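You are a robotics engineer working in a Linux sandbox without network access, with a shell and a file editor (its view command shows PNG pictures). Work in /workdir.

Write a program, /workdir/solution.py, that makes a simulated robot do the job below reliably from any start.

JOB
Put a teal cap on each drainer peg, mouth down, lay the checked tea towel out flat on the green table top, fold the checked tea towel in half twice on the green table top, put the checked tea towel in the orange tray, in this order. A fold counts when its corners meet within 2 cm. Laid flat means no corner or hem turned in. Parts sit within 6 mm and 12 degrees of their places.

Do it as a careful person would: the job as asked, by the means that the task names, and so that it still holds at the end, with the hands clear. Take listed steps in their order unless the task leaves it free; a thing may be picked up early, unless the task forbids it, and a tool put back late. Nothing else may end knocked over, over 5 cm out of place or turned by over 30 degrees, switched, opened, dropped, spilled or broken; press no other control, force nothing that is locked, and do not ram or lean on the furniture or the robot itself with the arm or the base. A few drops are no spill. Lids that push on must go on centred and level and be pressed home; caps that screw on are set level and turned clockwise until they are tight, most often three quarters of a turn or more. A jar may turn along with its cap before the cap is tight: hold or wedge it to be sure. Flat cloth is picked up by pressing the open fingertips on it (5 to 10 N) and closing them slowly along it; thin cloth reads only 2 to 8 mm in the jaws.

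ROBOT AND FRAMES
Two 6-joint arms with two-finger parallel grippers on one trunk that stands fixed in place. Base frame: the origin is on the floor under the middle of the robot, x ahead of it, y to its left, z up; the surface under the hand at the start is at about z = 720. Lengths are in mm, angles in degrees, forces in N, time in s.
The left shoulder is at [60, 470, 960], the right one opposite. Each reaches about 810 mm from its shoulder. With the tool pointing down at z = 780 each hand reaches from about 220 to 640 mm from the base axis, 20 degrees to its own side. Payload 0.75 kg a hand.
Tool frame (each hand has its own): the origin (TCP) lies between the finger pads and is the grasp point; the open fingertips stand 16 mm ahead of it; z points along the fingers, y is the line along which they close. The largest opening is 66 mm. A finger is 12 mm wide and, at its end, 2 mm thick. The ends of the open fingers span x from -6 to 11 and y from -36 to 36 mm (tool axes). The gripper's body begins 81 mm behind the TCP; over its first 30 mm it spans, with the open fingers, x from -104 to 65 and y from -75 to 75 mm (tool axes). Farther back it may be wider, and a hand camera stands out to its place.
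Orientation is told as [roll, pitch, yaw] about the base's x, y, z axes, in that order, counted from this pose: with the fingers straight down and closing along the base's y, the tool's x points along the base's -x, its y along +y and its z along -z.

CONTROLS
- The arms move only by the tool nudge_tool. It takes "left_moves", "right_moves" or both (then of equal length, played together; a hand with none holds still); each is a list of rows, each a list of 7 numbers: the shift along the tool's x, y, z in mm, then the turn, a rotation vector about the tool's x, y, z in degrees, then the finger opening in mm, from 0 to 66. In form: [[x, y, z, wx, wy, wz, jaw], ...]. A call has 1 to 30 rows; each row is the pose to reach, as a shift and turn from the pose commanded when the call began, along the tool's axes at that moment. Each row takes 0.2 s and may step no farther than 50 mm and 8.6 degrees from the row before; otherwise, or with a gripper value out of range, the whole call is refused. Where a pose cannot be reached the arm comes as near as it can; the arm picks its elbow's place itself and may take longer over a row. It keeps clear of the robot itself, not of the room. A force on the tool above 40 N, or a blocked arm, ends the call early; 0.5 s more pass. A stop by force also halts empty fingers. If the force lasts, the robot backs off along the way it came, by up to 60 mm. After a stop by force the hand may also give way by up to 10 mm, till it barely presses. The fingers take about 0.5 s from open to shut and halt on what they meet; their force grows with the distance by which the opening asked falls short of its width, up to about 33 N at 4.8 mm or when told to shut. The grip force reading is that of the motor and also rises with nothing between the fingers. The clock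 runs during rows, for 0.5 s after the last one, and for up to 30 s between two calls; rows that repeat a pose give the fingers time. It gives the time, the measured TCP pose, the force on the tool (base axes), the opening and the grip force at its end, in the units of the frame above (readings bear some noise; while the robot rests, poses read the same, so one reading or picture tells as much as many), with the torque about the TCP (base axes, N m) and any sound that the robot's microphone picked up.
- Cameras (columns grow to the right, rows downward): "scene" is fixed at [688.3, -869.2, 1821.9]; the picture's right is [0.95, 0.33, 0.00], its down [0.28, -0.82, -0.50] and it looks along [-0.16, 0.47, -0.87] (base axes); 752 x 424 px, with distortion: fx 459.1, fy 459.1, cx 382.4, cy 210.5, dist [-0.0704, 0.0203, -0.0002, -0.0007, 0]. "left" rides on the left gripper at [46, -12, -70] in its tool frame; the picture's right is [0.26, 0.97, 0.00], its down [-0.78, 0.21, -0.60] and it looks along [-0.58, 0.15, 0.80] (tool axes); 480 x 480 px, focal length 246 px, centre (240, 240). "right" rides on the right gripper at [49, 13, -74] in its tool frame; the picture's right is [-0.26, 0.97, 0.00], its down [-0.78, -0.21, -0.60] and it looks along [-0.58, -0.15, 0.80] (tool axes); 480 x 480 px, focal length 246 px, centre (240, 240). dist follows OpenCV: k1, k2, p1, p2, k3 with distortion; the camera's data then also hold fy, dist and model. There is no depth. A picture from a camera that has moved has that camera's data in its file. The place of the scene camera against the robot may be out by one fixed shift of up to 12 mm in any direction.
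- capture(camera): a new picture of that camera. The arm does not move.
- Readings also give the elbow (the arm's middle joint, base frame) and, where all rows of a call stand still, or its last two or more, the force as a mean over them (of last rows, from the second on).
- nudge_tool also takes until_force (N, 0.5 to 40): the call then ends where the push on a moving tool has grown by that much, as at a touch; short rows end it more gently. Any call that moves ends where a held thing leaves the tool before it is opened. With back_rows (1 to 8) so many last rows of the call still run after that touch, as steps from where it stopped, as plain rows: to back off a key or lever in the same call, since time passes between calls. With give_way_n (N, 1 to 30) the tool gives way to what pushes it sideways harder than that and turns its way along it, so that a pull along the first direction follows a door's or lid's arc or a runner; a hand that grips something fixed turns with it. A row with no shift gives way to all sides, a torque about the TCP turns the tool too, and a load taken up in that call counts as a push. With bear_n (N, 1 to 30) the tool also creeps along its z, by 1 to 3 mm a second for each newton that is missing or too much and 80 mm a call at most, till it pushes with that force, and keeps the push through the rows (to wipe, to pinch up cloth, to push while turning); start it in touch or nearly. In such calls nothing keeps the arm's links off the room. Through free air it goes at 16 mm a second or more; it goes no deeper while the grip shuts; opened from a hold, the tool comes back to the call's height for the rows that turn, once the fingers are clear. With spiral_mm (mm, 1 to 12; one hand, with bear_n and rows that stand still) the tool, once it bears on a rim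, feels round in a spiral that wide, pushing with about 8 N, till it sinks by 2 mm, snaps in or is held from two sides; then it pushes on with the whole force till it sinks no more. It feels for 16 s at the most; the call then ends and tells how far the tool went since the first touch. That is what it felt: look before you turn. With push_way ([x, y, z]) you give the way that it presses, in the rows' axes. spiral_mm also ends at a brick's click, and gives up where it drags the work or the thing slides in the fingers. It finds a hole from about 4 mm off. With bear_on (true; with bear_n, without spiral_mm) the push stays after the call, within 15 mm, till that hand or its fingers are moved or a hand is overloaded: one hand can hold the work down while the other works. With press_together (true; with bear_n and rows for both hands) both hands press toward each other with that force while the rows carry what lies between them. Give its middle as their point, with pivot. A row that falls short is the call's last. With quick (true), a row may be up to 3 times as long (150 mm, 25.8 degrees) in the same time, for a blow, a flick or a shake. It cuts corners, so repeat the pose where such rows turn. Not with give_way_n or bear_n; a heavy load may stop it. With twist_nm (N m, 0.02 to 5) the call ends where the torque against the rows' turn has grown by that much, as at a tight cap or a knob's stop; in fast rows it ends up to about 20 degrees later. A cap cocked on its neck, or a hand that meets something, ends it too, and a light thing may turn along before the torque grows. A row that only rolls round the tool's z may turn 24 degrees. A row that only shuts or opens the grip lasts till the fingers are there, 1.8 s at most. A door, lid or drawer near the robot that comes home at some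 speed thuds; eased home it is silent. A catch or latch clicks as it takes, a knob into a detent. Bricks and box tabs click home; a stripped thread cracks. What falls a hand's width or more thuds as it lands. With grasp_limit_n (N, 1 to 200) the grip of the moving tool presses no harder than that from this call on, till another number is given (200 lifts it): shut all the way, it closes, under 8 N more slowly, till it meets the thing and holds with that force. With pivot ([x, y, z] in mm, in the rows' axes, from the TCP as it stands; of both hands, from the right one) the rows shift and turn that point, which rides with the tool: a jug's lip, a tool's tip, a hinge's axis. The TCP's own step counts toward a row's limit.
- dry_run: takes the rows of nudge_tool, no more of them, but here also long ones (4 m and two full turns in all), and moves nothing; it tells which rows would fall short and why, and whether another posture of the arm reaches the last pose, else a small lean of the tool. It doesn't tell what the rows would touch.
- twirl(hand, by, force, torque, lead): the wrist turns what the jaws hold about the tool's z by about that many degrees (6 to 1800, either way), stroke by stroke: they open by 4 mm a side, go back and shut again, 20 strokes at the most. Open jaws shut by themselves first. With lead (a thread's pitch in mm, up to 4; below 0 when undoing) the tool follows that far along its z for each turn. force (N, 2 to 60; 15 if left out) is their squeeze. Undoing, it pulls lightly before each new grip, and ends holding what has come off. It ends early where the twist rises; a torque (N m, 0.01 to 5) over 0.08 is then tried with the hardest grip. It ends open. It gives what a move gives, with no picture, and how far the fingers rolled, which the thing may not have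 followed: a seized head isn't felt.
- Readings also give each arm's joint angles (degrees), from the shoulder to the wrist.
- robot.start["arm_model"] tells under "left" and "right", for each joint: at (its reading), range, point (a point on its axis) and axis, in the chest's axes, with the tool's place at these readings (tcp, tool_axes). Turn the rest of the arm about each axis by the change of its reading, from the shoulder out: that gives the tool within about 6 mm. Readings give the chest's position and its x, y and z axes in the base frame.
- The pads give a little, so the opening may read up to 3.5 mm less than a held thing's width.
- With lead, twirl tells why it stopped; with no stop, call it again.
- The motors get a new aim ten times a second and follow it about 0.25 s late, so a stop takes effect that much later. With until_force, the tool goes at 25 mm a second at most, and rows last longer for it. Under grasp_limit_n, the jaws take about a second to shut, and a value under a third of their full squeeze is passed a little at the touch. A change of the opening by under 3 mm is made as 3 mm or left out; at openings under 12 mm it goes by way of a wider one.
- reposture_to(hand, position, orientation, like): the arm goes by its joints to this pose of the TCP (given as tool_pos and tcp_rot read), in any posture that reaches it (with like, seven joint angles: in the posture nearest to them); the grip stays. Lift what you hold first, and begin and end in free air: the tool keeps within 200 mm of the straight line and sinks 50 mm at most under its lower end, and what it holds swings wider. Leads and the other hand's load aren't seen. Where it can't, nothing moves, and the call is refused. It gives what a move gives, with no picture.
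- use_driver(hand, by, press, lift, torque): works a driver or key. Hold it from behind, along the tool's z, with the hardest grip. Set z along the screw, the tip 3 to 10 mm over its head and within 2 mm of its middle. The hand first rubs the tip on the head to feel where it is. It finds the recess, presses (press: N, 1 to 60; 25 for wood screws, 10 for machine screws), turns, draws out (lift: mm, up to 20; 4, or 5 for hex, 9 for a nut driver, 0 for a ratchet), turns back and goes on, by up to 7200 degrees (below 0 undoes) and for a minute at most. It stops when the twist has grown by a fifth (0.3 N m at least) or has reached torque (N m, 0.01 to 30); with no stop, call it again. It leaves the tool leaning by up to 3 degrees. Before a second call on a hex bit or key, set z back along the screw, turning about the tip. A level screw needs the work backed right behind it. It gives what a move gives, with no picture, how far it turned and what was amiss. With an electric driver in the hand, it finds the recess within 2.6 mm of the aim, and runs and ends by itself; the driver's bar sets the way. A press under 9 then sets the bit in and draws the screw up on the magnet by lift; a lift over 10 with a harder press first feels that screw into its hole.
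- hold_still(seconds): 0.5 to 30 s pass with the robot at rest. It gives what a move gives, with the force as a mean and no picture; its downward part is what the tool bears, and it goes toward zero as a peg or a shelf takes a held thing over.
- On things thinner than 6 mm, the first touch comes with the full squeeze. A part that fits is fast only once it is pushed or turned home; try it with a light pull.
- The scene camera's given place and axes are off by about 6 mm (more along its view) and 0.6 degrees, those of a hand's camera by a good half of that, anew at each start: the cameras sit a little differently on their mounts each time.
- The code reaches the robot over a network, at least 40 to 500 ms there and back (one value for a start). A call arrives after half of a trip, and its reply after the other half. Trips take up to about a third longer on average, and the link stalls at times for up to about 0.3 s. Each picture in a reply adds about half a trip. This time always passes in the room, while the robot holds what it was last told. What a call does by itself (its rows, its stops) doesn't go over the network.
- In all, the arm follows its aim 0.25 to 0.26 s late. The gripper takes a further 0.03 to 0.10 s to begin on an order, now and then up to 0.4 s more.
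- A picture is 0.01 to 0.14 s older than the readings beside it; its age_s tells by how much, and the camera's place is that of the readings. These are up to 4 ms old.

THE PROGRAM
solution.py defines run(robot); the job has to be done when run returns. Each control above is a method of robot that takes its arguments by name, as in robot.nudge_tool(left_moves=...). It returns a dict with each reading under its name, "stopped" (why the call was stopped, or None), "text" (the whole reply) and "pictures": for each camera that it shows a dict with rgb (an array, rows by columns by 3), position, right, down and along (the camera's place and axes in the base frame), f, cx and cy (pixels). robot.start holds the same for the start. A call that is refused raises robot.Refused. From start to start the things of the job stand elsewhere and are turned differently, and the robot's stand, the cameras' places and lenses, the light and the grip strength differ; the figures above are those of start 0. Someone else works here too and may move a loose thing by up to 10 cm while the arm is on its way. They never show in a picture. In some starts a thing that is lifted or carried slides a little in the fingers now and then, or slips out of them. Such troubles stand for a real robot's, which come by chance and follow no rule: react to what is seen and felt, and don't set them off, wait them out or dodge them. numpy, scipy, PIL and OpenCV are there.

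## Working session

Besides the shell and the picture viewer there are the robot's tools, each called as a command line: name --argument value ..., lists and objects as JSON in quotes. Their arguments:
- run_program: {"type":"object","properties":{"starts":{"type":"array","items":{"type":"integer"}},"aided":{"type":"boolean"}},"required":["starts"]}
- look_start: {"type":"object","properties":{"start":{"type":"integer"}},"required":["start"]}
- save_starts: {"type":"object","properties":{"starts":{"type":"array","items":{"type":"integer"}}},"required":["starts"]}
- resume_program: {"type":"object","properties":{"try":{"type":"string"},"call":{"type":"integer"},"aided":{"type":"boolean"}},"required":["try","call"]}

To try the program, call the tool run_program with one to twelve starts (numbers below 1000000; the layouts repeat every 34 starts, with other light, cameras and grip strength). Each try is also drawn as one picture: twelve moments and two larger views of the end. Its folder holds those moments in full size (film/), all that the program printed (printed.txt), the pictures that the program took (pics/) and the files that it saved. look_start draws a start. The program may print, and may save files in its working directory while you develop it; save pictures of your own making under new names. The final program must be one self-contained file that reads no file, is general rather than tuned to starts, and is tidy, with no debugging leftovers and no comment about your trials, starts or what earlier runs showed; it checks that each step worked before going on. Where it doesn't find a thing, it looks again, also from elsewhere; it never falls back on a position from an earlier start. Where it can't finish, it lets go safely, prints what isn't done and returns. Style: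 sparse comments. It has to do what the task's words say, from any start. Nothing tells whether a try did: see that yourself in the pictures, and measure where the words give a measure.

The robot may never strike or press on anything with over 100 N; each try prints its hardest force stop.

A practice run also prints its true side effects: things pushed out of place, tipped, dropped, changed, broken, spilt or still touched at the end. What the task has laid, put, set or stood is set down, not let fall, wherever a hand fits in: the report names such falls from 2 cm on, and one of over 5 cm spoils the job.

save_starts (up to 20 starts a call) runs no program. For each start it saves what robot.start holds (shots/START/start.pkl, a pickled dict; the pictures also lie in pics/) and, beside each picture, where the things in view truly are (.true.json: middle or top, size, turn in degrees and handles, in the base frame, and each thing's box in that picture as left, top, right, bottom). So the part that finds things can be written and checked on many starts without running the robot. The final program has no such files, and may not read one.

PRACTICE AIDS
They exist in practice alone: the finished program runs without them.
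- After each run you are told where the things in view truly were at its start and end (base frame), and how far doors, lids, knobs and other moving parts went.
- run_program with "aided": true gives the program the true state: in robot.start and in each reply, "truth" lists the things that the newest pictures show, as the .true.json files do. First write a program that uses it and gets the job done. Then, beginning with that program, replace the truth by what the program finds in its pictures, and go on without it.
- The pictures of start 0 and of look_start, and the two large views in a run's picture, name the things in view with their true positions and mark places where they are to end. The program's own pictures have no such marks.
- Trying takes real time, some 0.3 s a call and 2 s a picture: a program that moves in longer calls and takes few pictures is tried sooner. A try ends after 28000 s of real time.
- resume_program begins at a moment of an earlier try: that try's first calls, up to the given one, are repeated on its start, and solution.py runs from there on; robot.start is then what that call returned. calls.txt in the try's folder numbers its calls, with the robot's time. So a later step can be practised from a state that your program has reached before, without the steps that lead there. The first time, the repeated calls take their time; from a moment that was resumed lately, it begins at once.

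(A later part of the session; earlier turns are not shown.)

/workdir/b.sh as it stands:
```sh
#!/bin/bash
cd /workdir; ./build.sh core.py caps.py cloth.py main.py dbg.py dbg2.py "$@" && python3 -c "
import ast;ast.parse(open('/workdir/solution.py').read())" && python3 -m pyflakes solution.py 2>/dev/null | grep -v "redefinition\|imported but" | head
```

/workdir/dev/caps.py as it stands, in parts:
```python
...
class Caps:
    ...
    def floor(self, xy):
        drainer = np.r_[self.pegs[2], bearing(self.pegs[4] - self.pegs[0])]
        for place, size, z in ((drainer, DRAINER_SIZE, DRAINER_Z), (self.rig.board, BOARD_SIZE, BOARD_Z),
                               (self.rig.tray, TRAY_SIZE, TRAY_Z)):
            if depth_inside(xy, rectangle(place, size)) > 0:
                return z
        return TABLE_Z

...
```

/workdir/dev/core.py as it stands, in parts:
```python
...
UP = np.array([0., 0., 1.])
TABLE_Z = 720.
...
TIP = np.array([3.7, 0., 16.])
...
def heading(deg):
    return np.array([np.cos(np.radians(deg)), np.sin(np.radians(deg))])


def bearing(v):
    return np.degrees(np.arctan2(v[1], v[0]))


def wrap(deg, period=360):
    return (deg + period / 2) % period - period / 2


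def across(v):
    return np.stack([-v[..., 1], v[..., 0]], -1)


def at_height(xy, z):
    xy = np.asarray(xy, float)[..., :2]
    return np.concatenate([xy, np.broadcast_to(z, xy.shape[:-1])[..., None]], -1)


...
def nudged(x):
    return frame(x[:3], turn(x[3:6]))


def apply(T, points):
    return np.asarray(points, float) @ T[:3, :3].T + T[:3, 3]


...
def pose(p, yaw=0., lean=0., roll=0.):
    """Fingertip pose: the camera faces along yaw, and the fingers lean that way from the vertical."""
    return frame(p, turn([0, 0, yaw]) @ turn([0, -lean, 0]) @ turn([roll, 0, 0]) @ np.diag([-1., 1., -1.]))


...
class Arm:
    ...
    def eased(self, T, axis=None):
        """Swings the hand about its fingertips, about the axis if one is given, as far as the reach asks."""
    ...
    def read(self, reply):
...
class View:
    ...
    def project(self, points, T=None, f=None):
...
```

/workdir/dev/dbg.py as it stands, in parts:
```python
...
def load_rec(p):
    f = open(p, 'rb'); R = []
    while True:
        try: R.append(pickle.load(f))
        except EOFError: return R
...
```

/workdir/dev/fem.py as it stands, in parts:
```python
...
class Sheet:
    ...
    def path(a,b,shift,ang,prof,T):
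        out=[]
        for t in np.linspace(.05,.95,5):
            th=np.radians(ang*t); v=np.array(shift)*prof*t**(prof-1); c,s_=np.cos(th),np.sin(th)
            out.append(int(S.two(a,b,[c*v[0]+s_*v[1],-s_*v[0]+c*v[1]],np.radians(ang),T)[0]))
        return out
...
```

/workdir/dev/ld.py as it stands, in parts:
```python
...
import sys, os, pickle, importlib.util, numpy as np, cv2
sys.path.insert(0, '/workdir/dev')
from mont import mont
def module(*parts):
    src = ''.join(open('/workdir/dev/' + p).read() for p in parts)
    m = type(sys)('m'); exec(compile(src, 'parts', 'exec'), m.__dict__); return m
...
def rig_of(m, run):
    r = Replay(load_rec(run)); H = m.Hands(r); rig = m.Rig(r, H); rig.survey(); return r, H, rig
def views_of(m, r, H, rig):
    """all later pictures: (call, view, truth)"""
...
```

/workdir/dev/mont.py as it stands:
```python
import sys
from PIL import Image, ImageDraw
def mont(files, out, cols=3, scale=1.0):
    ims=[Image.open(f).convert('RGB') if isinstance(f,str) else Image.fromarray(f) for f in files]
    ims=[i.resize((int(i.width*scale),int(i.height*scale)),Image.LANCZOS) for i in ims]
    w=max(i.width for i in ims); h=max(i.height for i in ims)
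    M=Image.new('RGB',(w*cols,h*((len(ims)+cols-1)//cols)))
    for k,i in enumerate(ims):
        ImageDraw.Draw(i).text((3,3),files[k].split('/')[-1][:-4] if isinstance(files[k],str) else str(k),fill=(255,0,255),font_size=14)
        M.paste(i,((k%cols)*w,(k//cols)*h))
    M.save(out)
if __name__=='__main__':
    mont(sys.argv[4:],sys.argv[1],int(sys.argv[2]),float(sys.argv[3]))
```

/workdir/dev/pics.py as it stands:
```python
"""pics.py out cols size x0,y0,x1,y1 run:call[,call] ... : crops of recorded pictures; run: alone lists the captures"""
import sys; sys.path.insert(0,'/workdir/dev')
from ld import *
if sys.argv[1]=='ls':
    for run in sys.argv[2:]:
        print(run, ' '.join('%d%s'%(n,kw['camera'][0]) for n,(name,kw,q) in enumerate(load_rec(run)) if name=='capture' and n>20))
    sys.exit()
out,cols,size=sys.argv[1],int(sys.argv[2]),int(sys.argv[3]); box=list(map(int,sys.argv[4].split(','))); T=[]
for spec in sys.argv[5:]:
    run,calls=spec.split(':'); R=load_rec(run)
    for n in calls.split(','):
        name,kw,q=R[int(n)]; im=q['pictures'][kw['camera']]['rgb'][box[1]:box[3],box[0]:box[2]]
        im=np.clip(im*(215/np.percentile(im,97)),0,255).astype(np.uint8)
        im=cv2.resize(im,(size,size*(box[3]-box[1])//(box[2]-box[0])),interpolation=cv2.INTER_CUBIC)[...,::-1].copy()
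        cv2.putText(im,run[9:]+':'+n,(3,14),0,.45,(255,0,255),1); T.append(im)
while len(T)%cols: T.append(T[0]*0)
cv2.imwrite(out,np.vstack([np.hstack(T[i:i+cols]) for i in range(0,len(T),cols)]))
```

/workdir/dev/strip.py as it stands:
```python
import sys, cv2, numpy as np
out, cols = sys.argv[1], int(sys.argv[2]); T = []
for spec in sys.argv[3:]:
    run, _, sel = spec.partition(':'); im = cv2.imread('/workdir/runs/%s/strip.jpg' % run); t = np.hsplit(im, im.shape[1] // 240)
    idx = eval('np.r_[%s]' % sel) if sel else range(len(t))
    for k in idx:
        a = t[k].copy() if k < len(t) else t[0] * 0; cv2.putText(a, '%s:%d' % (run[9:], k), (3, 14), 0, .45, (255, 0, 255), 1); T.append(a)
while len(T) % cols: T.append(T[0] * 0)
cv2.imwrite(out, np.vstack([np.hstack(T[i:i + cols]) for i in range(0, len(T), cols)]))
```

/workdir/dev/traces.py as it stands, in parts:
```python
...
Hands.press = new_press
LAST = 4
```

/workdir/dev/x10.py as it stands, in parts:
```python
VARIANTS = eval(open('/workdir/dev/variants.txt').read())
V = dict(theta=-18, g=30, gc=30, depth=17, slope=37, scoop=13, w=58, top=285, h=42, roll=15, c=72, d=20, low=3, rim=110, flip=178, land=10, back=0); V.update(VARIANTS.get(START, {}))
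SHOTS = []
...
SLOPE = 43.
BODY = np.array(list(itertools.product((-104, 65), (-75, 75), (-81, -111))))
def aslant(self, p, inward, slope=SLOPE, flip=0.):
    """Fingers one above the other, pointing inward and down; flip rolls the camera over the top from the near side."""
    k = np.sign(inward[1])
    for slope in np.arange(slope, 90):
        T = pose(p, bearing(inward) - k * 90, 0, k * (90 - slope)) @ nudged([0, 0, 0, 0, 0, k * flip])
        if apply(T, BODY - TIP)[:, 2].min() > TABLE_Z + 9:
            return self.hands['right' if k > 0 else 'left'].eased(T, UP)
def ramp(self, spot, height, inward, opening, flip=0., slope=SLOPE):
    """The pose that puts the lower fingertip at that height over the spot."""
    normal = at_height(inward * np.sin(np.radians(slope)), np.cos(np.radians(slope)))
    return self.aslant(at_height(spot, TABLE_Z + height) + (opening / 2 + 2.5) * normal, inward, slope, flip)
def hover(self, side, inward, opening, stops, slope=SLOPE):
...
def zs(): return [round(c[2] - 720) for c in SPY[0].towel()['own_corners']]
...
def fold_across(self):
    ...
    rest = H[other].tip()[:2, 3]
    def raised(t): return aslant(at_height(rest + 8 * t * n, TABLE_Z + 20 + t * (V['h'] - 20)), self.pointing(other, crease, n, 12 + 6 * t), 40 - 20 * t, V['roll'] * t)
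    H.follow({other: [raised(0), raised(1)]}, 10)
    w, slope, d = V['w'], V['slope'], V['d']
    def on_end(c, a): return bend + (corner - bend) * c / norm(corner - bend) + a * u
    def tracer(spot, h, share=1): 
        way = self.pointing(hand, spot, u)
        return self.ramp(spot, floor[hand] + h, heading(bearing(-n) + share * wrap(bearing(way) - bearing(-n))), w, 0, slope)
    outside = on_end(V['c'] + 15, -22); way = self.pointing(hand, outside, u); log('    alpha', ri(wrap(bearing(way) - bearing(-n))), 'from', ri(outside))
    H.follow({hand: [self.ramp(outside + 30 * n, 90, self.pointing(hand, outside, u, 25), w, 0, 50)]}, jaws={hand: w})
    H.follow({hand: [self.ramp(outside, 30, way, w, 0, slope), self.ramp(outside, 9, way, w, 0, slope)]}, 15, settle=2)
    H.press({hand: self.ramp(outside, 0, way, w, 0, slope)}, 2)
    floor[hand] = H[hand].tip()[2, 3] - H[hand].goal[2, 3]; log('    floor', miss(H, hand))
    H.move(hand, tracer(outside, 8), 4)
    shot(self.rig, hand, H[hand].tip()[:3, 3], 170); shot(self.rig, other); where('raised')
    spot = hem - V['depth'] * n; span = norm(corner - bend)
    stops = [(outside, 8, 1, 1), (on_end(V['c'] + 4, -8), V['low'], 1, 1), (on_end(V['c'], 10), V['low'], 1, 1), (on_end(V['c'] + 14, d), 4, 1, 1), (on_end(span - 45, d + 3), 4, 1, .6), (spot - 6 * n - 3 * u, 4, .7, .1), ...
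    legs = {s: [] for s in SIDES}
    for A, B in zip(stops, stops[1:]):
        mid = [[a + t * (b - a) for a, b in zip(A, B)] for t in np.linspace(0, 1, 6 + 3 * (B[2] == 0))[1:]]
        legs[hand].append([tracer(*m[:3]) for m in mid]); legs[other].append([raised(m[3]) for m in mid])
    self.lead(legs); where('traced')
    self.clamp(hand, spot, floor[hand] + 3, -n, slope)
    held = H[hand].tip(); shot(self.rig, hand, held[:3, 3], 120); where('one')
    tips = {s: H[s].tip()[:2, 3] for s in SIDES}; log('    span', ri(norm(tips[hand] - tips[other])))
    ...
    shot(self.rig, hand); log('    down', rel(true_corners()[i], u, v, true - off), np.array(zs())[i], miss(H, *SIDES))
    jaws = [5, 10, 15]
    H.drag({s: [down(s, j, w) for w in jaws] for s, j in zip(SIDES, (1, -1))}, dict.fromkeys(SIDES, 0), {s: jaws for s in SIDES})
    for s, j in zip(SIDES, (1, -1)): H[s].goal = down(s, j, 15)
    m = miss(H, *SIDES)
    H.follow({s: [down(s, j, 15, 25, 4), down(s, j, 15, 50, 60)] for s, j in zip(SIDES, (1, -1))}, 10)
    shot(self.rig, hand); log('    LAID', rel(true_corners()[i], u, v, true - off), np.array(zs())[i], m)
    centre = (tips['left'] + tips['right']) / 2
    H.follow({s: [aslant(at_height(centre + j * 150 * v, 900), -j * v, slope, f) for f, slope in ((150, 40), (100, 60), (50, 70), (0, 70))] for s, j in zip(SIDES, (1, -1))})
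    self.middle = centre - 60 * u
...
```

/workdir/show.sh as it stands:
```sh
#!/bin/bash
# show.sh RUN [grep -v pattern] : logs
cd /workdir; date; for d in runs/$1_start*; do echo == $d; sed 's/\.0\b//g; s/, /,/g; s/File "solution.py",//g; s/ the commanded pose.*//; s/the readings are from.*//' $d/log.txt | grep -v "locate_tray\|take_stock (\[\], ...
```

View /workdir/v/m.png

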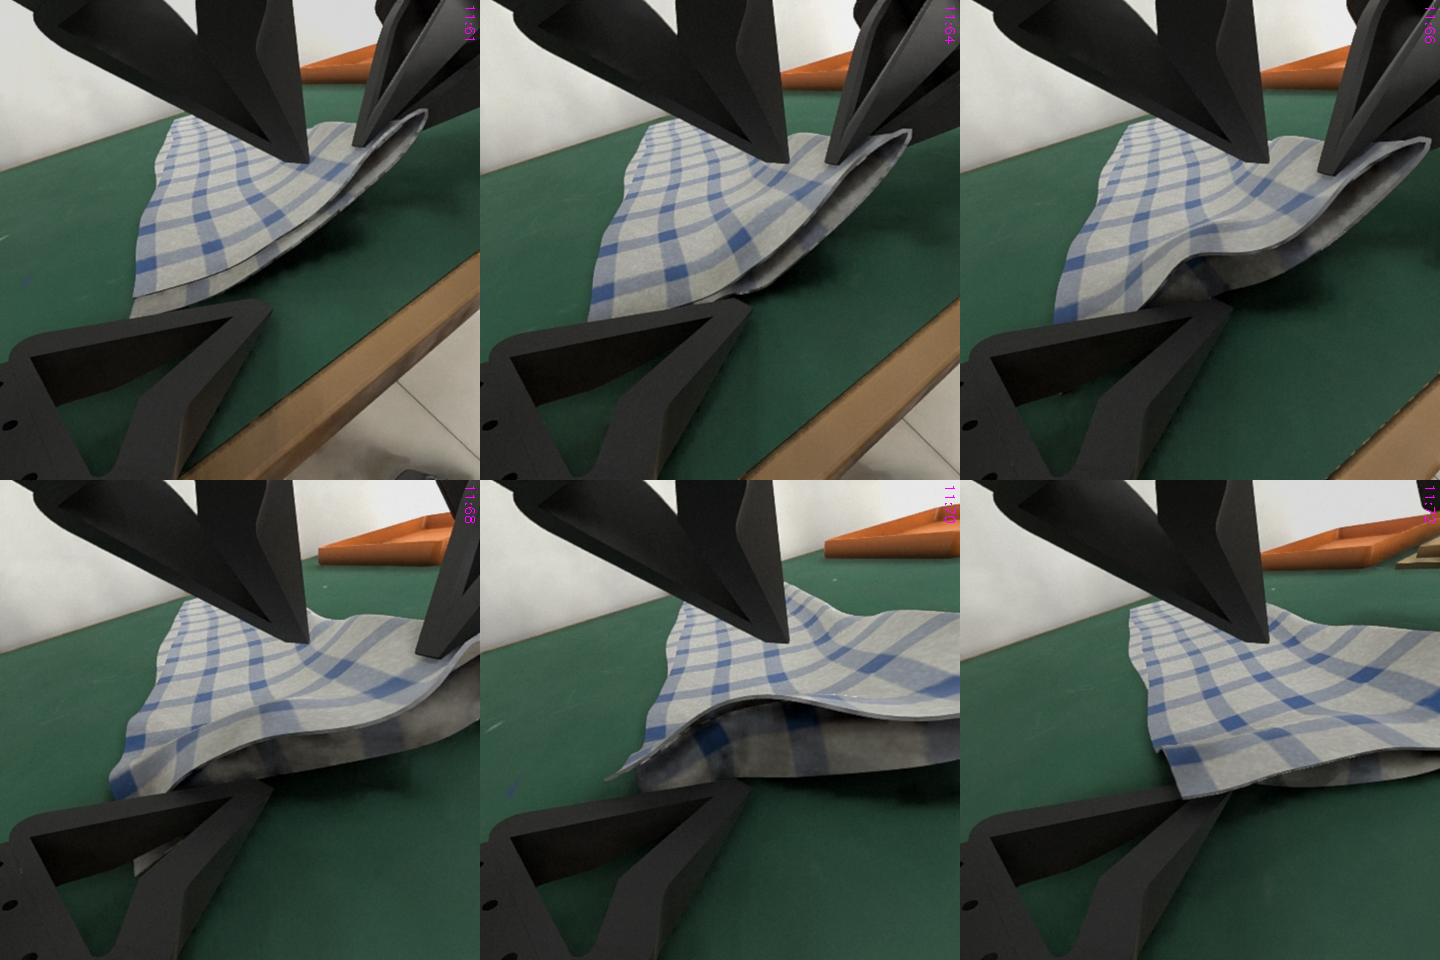

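```bash
cd /workdir && cat > dev/prof.py <<'E'
import sys; sys.path.insert(0,'/workdir/dev')
from ld import *
m=module('core.py'); run=sys.argv[1]; r,H,rig=rig_of(m,run); V={n:v for n,v,t in views_of(m,r,H,rig)}
Q=np.array(eval(sys.argv[2]),float); u=m.heading(float(sys.argv[3])); n=m.across(u); a0=float(sys.argv[4]); T=[]
for call in sys.argv[5:]:
    v=V[int(call)]; cs,zs=np.arange(-20,190,.3),np.arange(90,-10,-.3)
    P=m.at_height(Q+a0*u+(cs[None,:,None]-152)*n+0*zs[:,None,None],720+zs[:,None]+0*cs)
    uv=v.project(P).astype(np.float32); im=cv2.remap(v.rgb,uv[...,0],uv[...,1],cv2.INTER_CUBIC)
    im=np.clip(im*(230/np.percentile(im,98)),0,255).astype(np.uint8)[...,::-1].copy()
    for c in range(0,181,20): x=int((c+20)/.3); cv2.line(im,(x,0),(x,999),(0,200,255),1); cv2.putText(im,str(c),(x+2,12),0,.4,(0,0,255),1)
    for z in range(0,81,20): y=int((90-z)/.3); cv2.line(im,(0,y),(999,y),(0,200,255),1); cv2.putText(im,str(z),(2,y-2),0,.4,(0,0,255),1)
    T.append(im)
cv2.imwrite('/workdir/v/m.png',np.hstack(T))
E
python3 dev/prof.py 038_start11 "(330,172)" -20 -3 61 64
```

```text
(no output)
```

View /workdir/v/m.png

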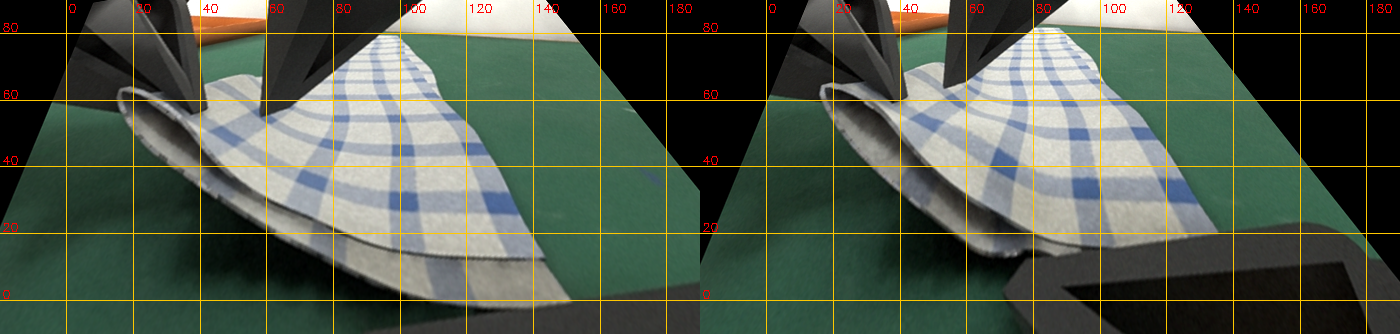

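```bash
cd /workdir && sed -n 62,74p runs/038_start11/calls.txt | tr '\n' ';'; python3 - <<'E'
s=open('/workdir/dev/x10.py').read()
s=s.replace("w=58, top=285, h=42, roll=15, c=72, d=20, low=3,","w=66, top=285, h=55, roll=0, c=58, d=22, d0=15, tilt=15, low=2,")
s=s.replace("rest + 8 * t * n","rest + .22 * V['h'] * t * n").replace("40 - 20 * t, V['roll']","40 - 25 * t, V['roll']")
s=s.replace('''    normal = at_height(inward * np.sin(np.radians(slope)), np.cos(np.radians(slope)))
    return self.aslant(at_height(spot, TABLE_Z + height) + (opening / 2 + 2.5) * normal, inward, slope, flip)''','''    for slope in np.arange(slope, 90, .5):
        T = self.aslant(at_height(spot, TABLE_Z + 200), inward, slope, flip)
        T[:3, 3] = at_height(spot, TABLE_Z + height) + (opening / 2 + 2.5) * T[:3, 1] * np.sign(T[2, 1])
        if apply(T, BODY - TIP)[:, 2].min() > TABLE_Z + 7 + min(height, 2):
            return self.hands['right' if inward[1] > 0 else 'left'].eased(T, UP)''')
s=s.replace('''def aslant(self, p, inward, slope=SLOPE, flip=0.):
    """Fingers one above the other, pointing inward and down; flip rolls the camera over the top from the near side."""
    k = np.sign(inward[1])
    for slope in np.arange(slope, 90):
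        T = pose(p, bearing(inward) - k * 90, 0, k * (90 - slope)) @ nudged([0, 0, 0, 0, 0, k * flip])
''','''def sloping(p, inward, slope, flip):
    k = np.sign(inward[1])
    return pose(p, bearing(inward) - k * 90, 0, k * (90 - slope)) @ nudged([0, 0, 0, 0, 0, k * flip])
def aslant(self, p, inward, slope=SLOPE, flip=0.):
    """Fingers one above the other, pointing inward and down; flip rolls the camera over the top from the near side."""
    k = np.sign(inward[1])
    for slope in np.arange(slope, 90):
        T = sloping(p, inward, slope, flip)
''').replace("T = self.aslant(at_height(spot, TABLE_Z + 200), inward, slope, flip)","T = sloping(UP, inward, slope, flip)")
s=s.replace("share * wrap(bearing(way) - bearing(-n))), w, 0, slope)","share * wrap(bearing(way) - bearing(-n))), w, V['tilt'] * share, slope)")
s=s.replace("[self.ramp(outside, 30, way, w, 0, slope), self.ramp(outside, 9, way, w, 0, slope)]","[tracer(outside, 30), tracer(outside, 9)]").replace("self.ramp(outside, 0, way, w, 0, slope)","tracer(outside, 0)")
s=s.replace("    outside = on_end(V['c'] + 15, -22);","    floor[hand] = 0; outside = on_end(V['c'] + 8, -22);")
s=s.replace("(on_end(V['c'] + 4, -8), V['low'], 1, 1), (on_end(V['c'], 10), V['low'], 1, 1), (on_end(V['c'] + 14, d), 4, 1, 1)","(on_end(V['c'] + 2, -8), V['low'], 1, 1), (on_end(V['c'], V['d0']), V['low'], 1, 1), (on_end(V['c'] + 22, d), 3, 1, 1)")
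open('/workdir/dev/x10.py','w').write(s)
s=open('/workdir/dev/pics.py').read()
s=s.replace("    run,calls=spec.split(':'); R=load_rec(run)\n","    run,calls=spec.split(':'); R=load_rec(run)\n    if calls[0]=='-': calls=','.join(str(n) for n in eval('np.array([n for n,r in enumerate(R) if r[1].get(\"camera\")==\"left\"])[np.r_[%s]]'%calls.replace('~',':')))\n")
s=s.replace("        cv2.putText","        if os.environ.get('ROT'): im=cv2.rotate(im,cv2.ROTATE_90_CLOCKWISE if os.environ['ROT']=='1' else cv2.ROTATE_90_COUNTERCLOCKWISE)\n        cv2.putText")
open('/workdir/dev/pics.py','w').write(s)
E
./b.sh x10.py; python3 dev/fake2.py "032_start9" 8; echo "038_start11 3" >> dev/resume.txt
```

```text
62 140.4 s capture;63 141.1 s capture;64 144.0 s nudge_tool;65 146.6 s nudge_tool;66 153.7 s nudge_tool;67 154.8 s nudge_tool;68 157.0 s nudge_tool;69 160.3 s nudge_tool;70 160.7 s capture;71 161.4 s capture;72 162.0 s capture;73 167.1 s nudge_tool;74 167.6 s capture;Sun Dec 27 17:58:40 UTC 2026
near 209 beside -197
fast joint right [ 54.  25. 112.  53.  21.  13.] [ 55.  26. 115.  81.  17. -12.]
fast joint right [ 55.  26. 115.  81.  17. -12.] [ 56.  28. 118. 115.  18. -43.]
t 100.09999999999998
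t 159.29999999999995
left [ 11.  -8.  48.  -1.  22. -70.] [ 55.  65. 133. 158.  90. 168.]
right [ -13.   13.   45.  -11.   17. -107.] [ 59.  67. 120. 145.  92. 135.]
```

resume_program --try "038_start11" --call 69 --aided true

```text
start 11: the program ran to its end; ended at 242 s after 47 calls; force stops 0; side effects: tea towel is still touched; picture: runs/039_start11/film.png
truly, at the start (base frame, mm): teal bottle cap middle [335.0, -518.0, 734.0], turned -90.0 degrees; teal bottle cap middle [325.0, -459.0, 734.0], turned -40.0 degrees; teal bottle cap middle [335.0, -400.0, 734.0], turned 10.0 degrees; teal bottle cap middle [325.0, -341.0, 734.0], turned 60.0 degrees; teal bottle cap middle [335.0, -282.0, 734.0], turned 110.0 degrees; checked tea towel middle [497.0, 168.0, 721.0], its own corners [[245.0, 26.0, 721.0], [706.0, -8.0, 722.0], [741.0, 306.0, 721.0], [280.0, 340.0, 721.0]], 100% lying open; green table top top [548.0, -200.0, 720.0], turned -90.0 degrees; orange tray top [613.0, -400.0, 724.0], turned 0.0 degrees; draining board middle [378.0, -400.0, 724.0], turned 0.0 degrees; cap drainer middle [420.0, -400.0, 746.0], turned 0.0 degrees; folded yellow t-shirt middle [471.0, -688.0, 751.0], turned -89.0 degrees
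truly, at the end (base frame, mm): teal bottle cap middle [335.0, -518.0, 734.0], turned -90.0 degrees; teal bottle cap middle [325.0, -459.0, 734.0], turned -40.0 degrees; teal bottle cap middle [335.0, -400.0, 734.0], turned 10.0 degrees; teal bottle cap middle [325.0, -341.0, 734.0], turned 60.0 degrees; teal bottle cap middle [335.0, -282.0, 734.0], turned 110.0 degrees; checked tea towel middle [518.0, 28.0, 730.0], its own corners [[768.0, 17.0, 722.0], [336.0, 159.0, 777.0], [327.0, 166.0, 772.0], [757.0, 22.0, 721.0]], 51% lying open; green table top top [548.0, -200.0, 720.0], turned -90.0 degrees; orange tray top [613.0, -400.0, 724.0], turned 0.0 degrees; draining board middle [378.0, -400.0, 724.0], turned 0.0 degrees; cap drainer middle [420.0, -400.0, 746.0], turned 0.0 degrees
```

```bash
cd /workdir && ./show.sh 039; ROT=1 python3 dev/pics.py v/m.png 5 300 0,0,480,480 039_start11:-9~0
```

```text
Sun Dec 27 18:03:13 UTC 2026
== runs/039_start11
---- live from call 20
VARIANT {'stop': 1}
24 inspect strip [553,92,2] 160 top 16 gaps [-12,1] [-14,-2] len 458
  TRY [330,172] near [2,4] bend [5,-152] [14,2] z [1 3]
    floor right [[0,0,1,4,43.9]]
    hover right [[1,1,5,4],[1,2,3,5],[0,1,0,4],[0,1,0,5]]
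    clamp right [[1,0,0,0,2.2]]
    crease [30,-4] 2.2
    alpha 41 from [282,98]
    floor [[1,-1,2,17,64.4]]
    raised [[-9,-8],[3,-8]] z [1 3] tip [0,-96] 65.9
    lead [[0,-1,2,5],[-1,-1,1,4],[-4,-3,-2,-4],[0,2,-3,-8],[2,0,2,3],[0,0,1,4]]
    traced [[-4,-7],[4,-12]] z [11 16] tip [30,-32] 65.9
    clamp left [[0,-4,2,3,2.5]]
    one [[-2,-10],[9,-11]] z [21 25] tip [31,-17] 2.5
    span 125
    lifted [[-3,-9],[7,-13]] z [52 57] tip [29,-20] 2.5
TROUBLE stop
```

View /workdir/v/m.png

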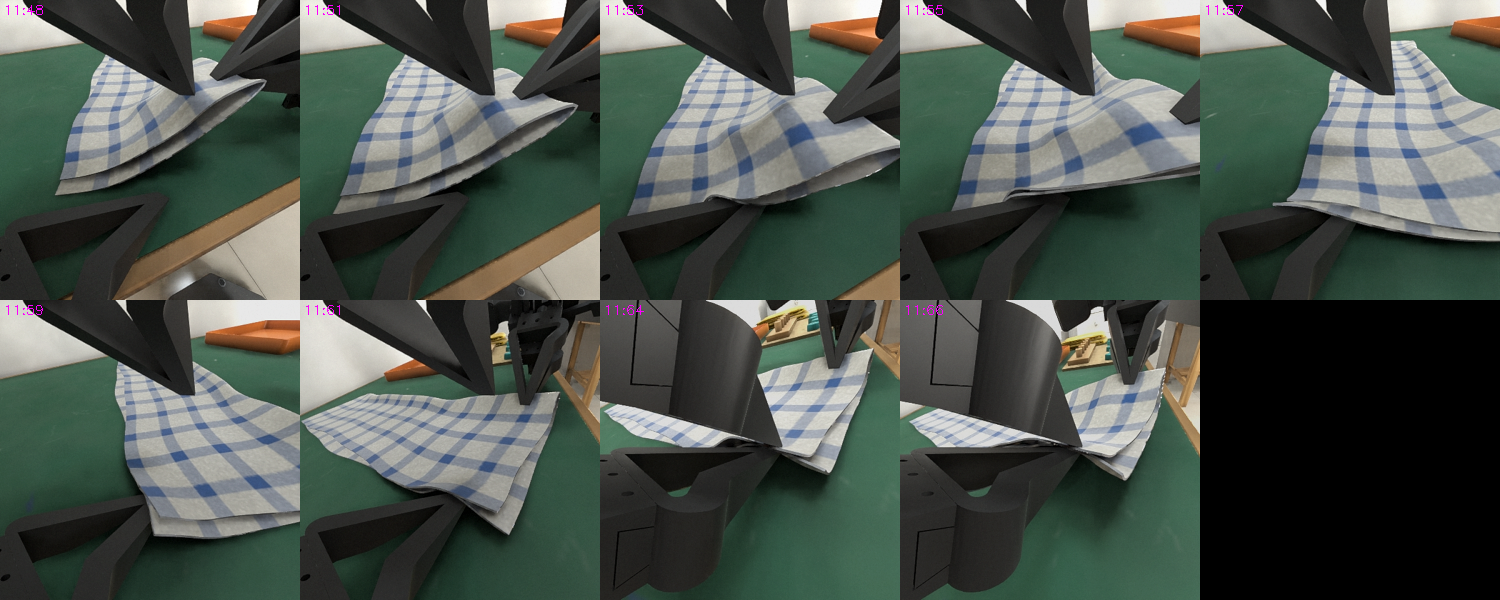

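```bash
cd /workdir
sed -i "s/g=30, gc=30, depth=17,/g=28, gc=30, depth=23,/" dev/x10.py
echo "{1:dict(), 2:dict(theta=-12), 3:dict(theta=-7), 4:dict(h=48, c=54), 5:dict(h=62, c=62), 6:dict(c=51), 7:dict(c=65), 8:dict(tilt=25), 9:dict(tilt=3), 10:dict(theta=-12, d=26, d0=19), 11:dict(g=24, land=6), 15:dict(theta=-12, tilt=22, land=14)}" > dev/variants.txt
sed -i 's/^LAST = 4/LAST = 9/' dev/traces.py; ./b.sh x10.py; for s in 1 3 8 9; do python3 dev/fake2.py "032_start$s" 8 | tail -4; done
```

```text
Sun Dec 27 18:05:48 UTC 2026
t 99.89999999999999
t 155.79999999999998
left [ 10.  -9.  50.   1.  23. -71.] [ 54.  64. 134. 159.  91. 167.]
right [ -17.   12.   47.  -10.   18. -108.] [ 57.  66. 121. 152.  92. 127.]
t 106.69999999999999
t 168.1
left [  9.  -8.  48.   1.  21. -63.] [ 57.  65. 131. 161.  90. 163.]
right [ -14.    8.   46.  -11.   26. -110.] [ 60.  67. 124. 138.  92. 137.]
Trouble: the left hand cannot reach [554. 104. 900.]

left [ 21.   9.  54.   0.  22. -58.] [ 54.  65. 133. 157.  89. 171.]
right [  28.   14.   46.  -11.   19. -107.] [ 58.  67. 118. 147.  95. 131.]
t 99.89999999999999
t 159.09999999999997
left [ 11.  -8.  48.  -1.  21. -83.] [ 56.  65. 133. 160.  90. 169.]
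right [ -13.   13.   45.  -11.   17. -107.] [ 59.  67. 120. 145.  92. 134.]
```

```bash
cd /workdir && sed -i 's/aslant(at_height(centre + j \* 150 \* v, 900), -j \* v, slope, f)/aslant(at_height(centre + j * 170 * y - [40, 0], 900), -j * y, slope, f)/' dev/x10.py; ./b.sh x10.py; for s in 1 3 8 9 2 4 15; do python3 dev/fake2.py "032_start$s" 11 | grep -v "^t \|^near"; done
```

```text
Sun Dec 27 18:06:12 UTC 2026
fast joint right [ 50.  23. 114.  63.  22.   2.] [ 51.  24. 118.  91.  18. -22.]
fast joint right [ 51.  24. 118.  91.  18. -22.] [ 52.  26. 120. 123.  20. -50.]
left [ 10.  -9.  49.   1.  23. -70.] [ 55.  64. 131. 159.  91. 165.]
right [ -17.   11.   47.  -10.   18. -108.] [ 57.  66. 120. 152.  92. 125.]
fast joint right [ 43.  22. 118.  69.  28. -15.] [ 43.  25. 121.  92.  30. -36.]
left [  9.  -8.  49.   1.  20. -62.] [ 58.  62. 132. 161.  90. 161.]
right [ -14.    8.   46.  -11.   27. -110.] [ 60.  67. 124. 132.  92. 144.]
fast joint right [ 51.  24. 114.  56.  24.  12.] [ 52.  25. 117.  83.  20. -12.]
fast joint right [ 52.  25. 117.  83.  20. -12.] [ 53.  27. 120. 116.  21. -41.]
left [ 11.  -9.  52.   0.  21. -59.] [ 56.  64. 131. 157.  89. 165.]
right [ -14.   12.   45.  -12.   20. -108.] [ 58.  68. 120. 147.  95. 135.]
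fast joint right [ 52.  24. 113.  55.  22.  10.] [ 53.  25. 117.  83.  18. -15.]
fast joint right [ 53.  25. 117.  83.  18. -15.] [ 54.  27. 120. 116.  19. -44.]
fast joint left [ 52.  19. 126.  88.  21. -27.] [ 53.  21. 128. 111.  21. -46.]
left [ 11.  -8.  49.  -1.  21. -82.] [ 57.  65. 131. 160.  90. 167.]
right [ -13.   12.   45.  -11.   18. -107.] [ 59.  67. 120. 146.  92. 132.]
fast joint right [ 48.  21. 114.  48.  26.   9.] [ 49.  22. 118.  72.  22. -12.]
fast joint right [ 49.  22. 118.  72.  22. -12.] [ 49.  25. 122. 100.  22. -39.]
left [  9.  -8.  46.   1.  23. -65.] [ 56.  66. 128. 159.  93. 164.]
right [ -14.    7.   49.  -10.   22. -108.] [ 60.  65. 126. 145.  89. 135.]
fast joint right [ 55.  22. 115.  55.  20.  10.] [ 55.  24. 118.  84.  16. -16.]
fast joint right [ 55.  24. 118.  84.  16. -16.] [ 56.  26. 121. 119.  18. -48.]
left [ 10.  -7.  44.   1.  26. -71.] [ 54.  66. 128. 158.  96. 165.]
right [ -13.   10.   49.  -11.   16. -107.] [ 61.  65. 121. 149.  90. 130.]
fast joint right [ 48.  21. 114.  51.  29.  11.] [ 48.  23. 118.  74.  24. -10.]
fast joint right [ 48.  23. 118.  74.  24. -10.] [ 49.  25. 122. 102.  25. -37.]
left [  9.  -8.  46.   1.  23. -64.] [ 56.  65. 128. 158.  93. 160.]
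right [ -15.    7.   46.  -10.   24. -105.] [ 59.  66. 126. 147.  92. 139.]
```

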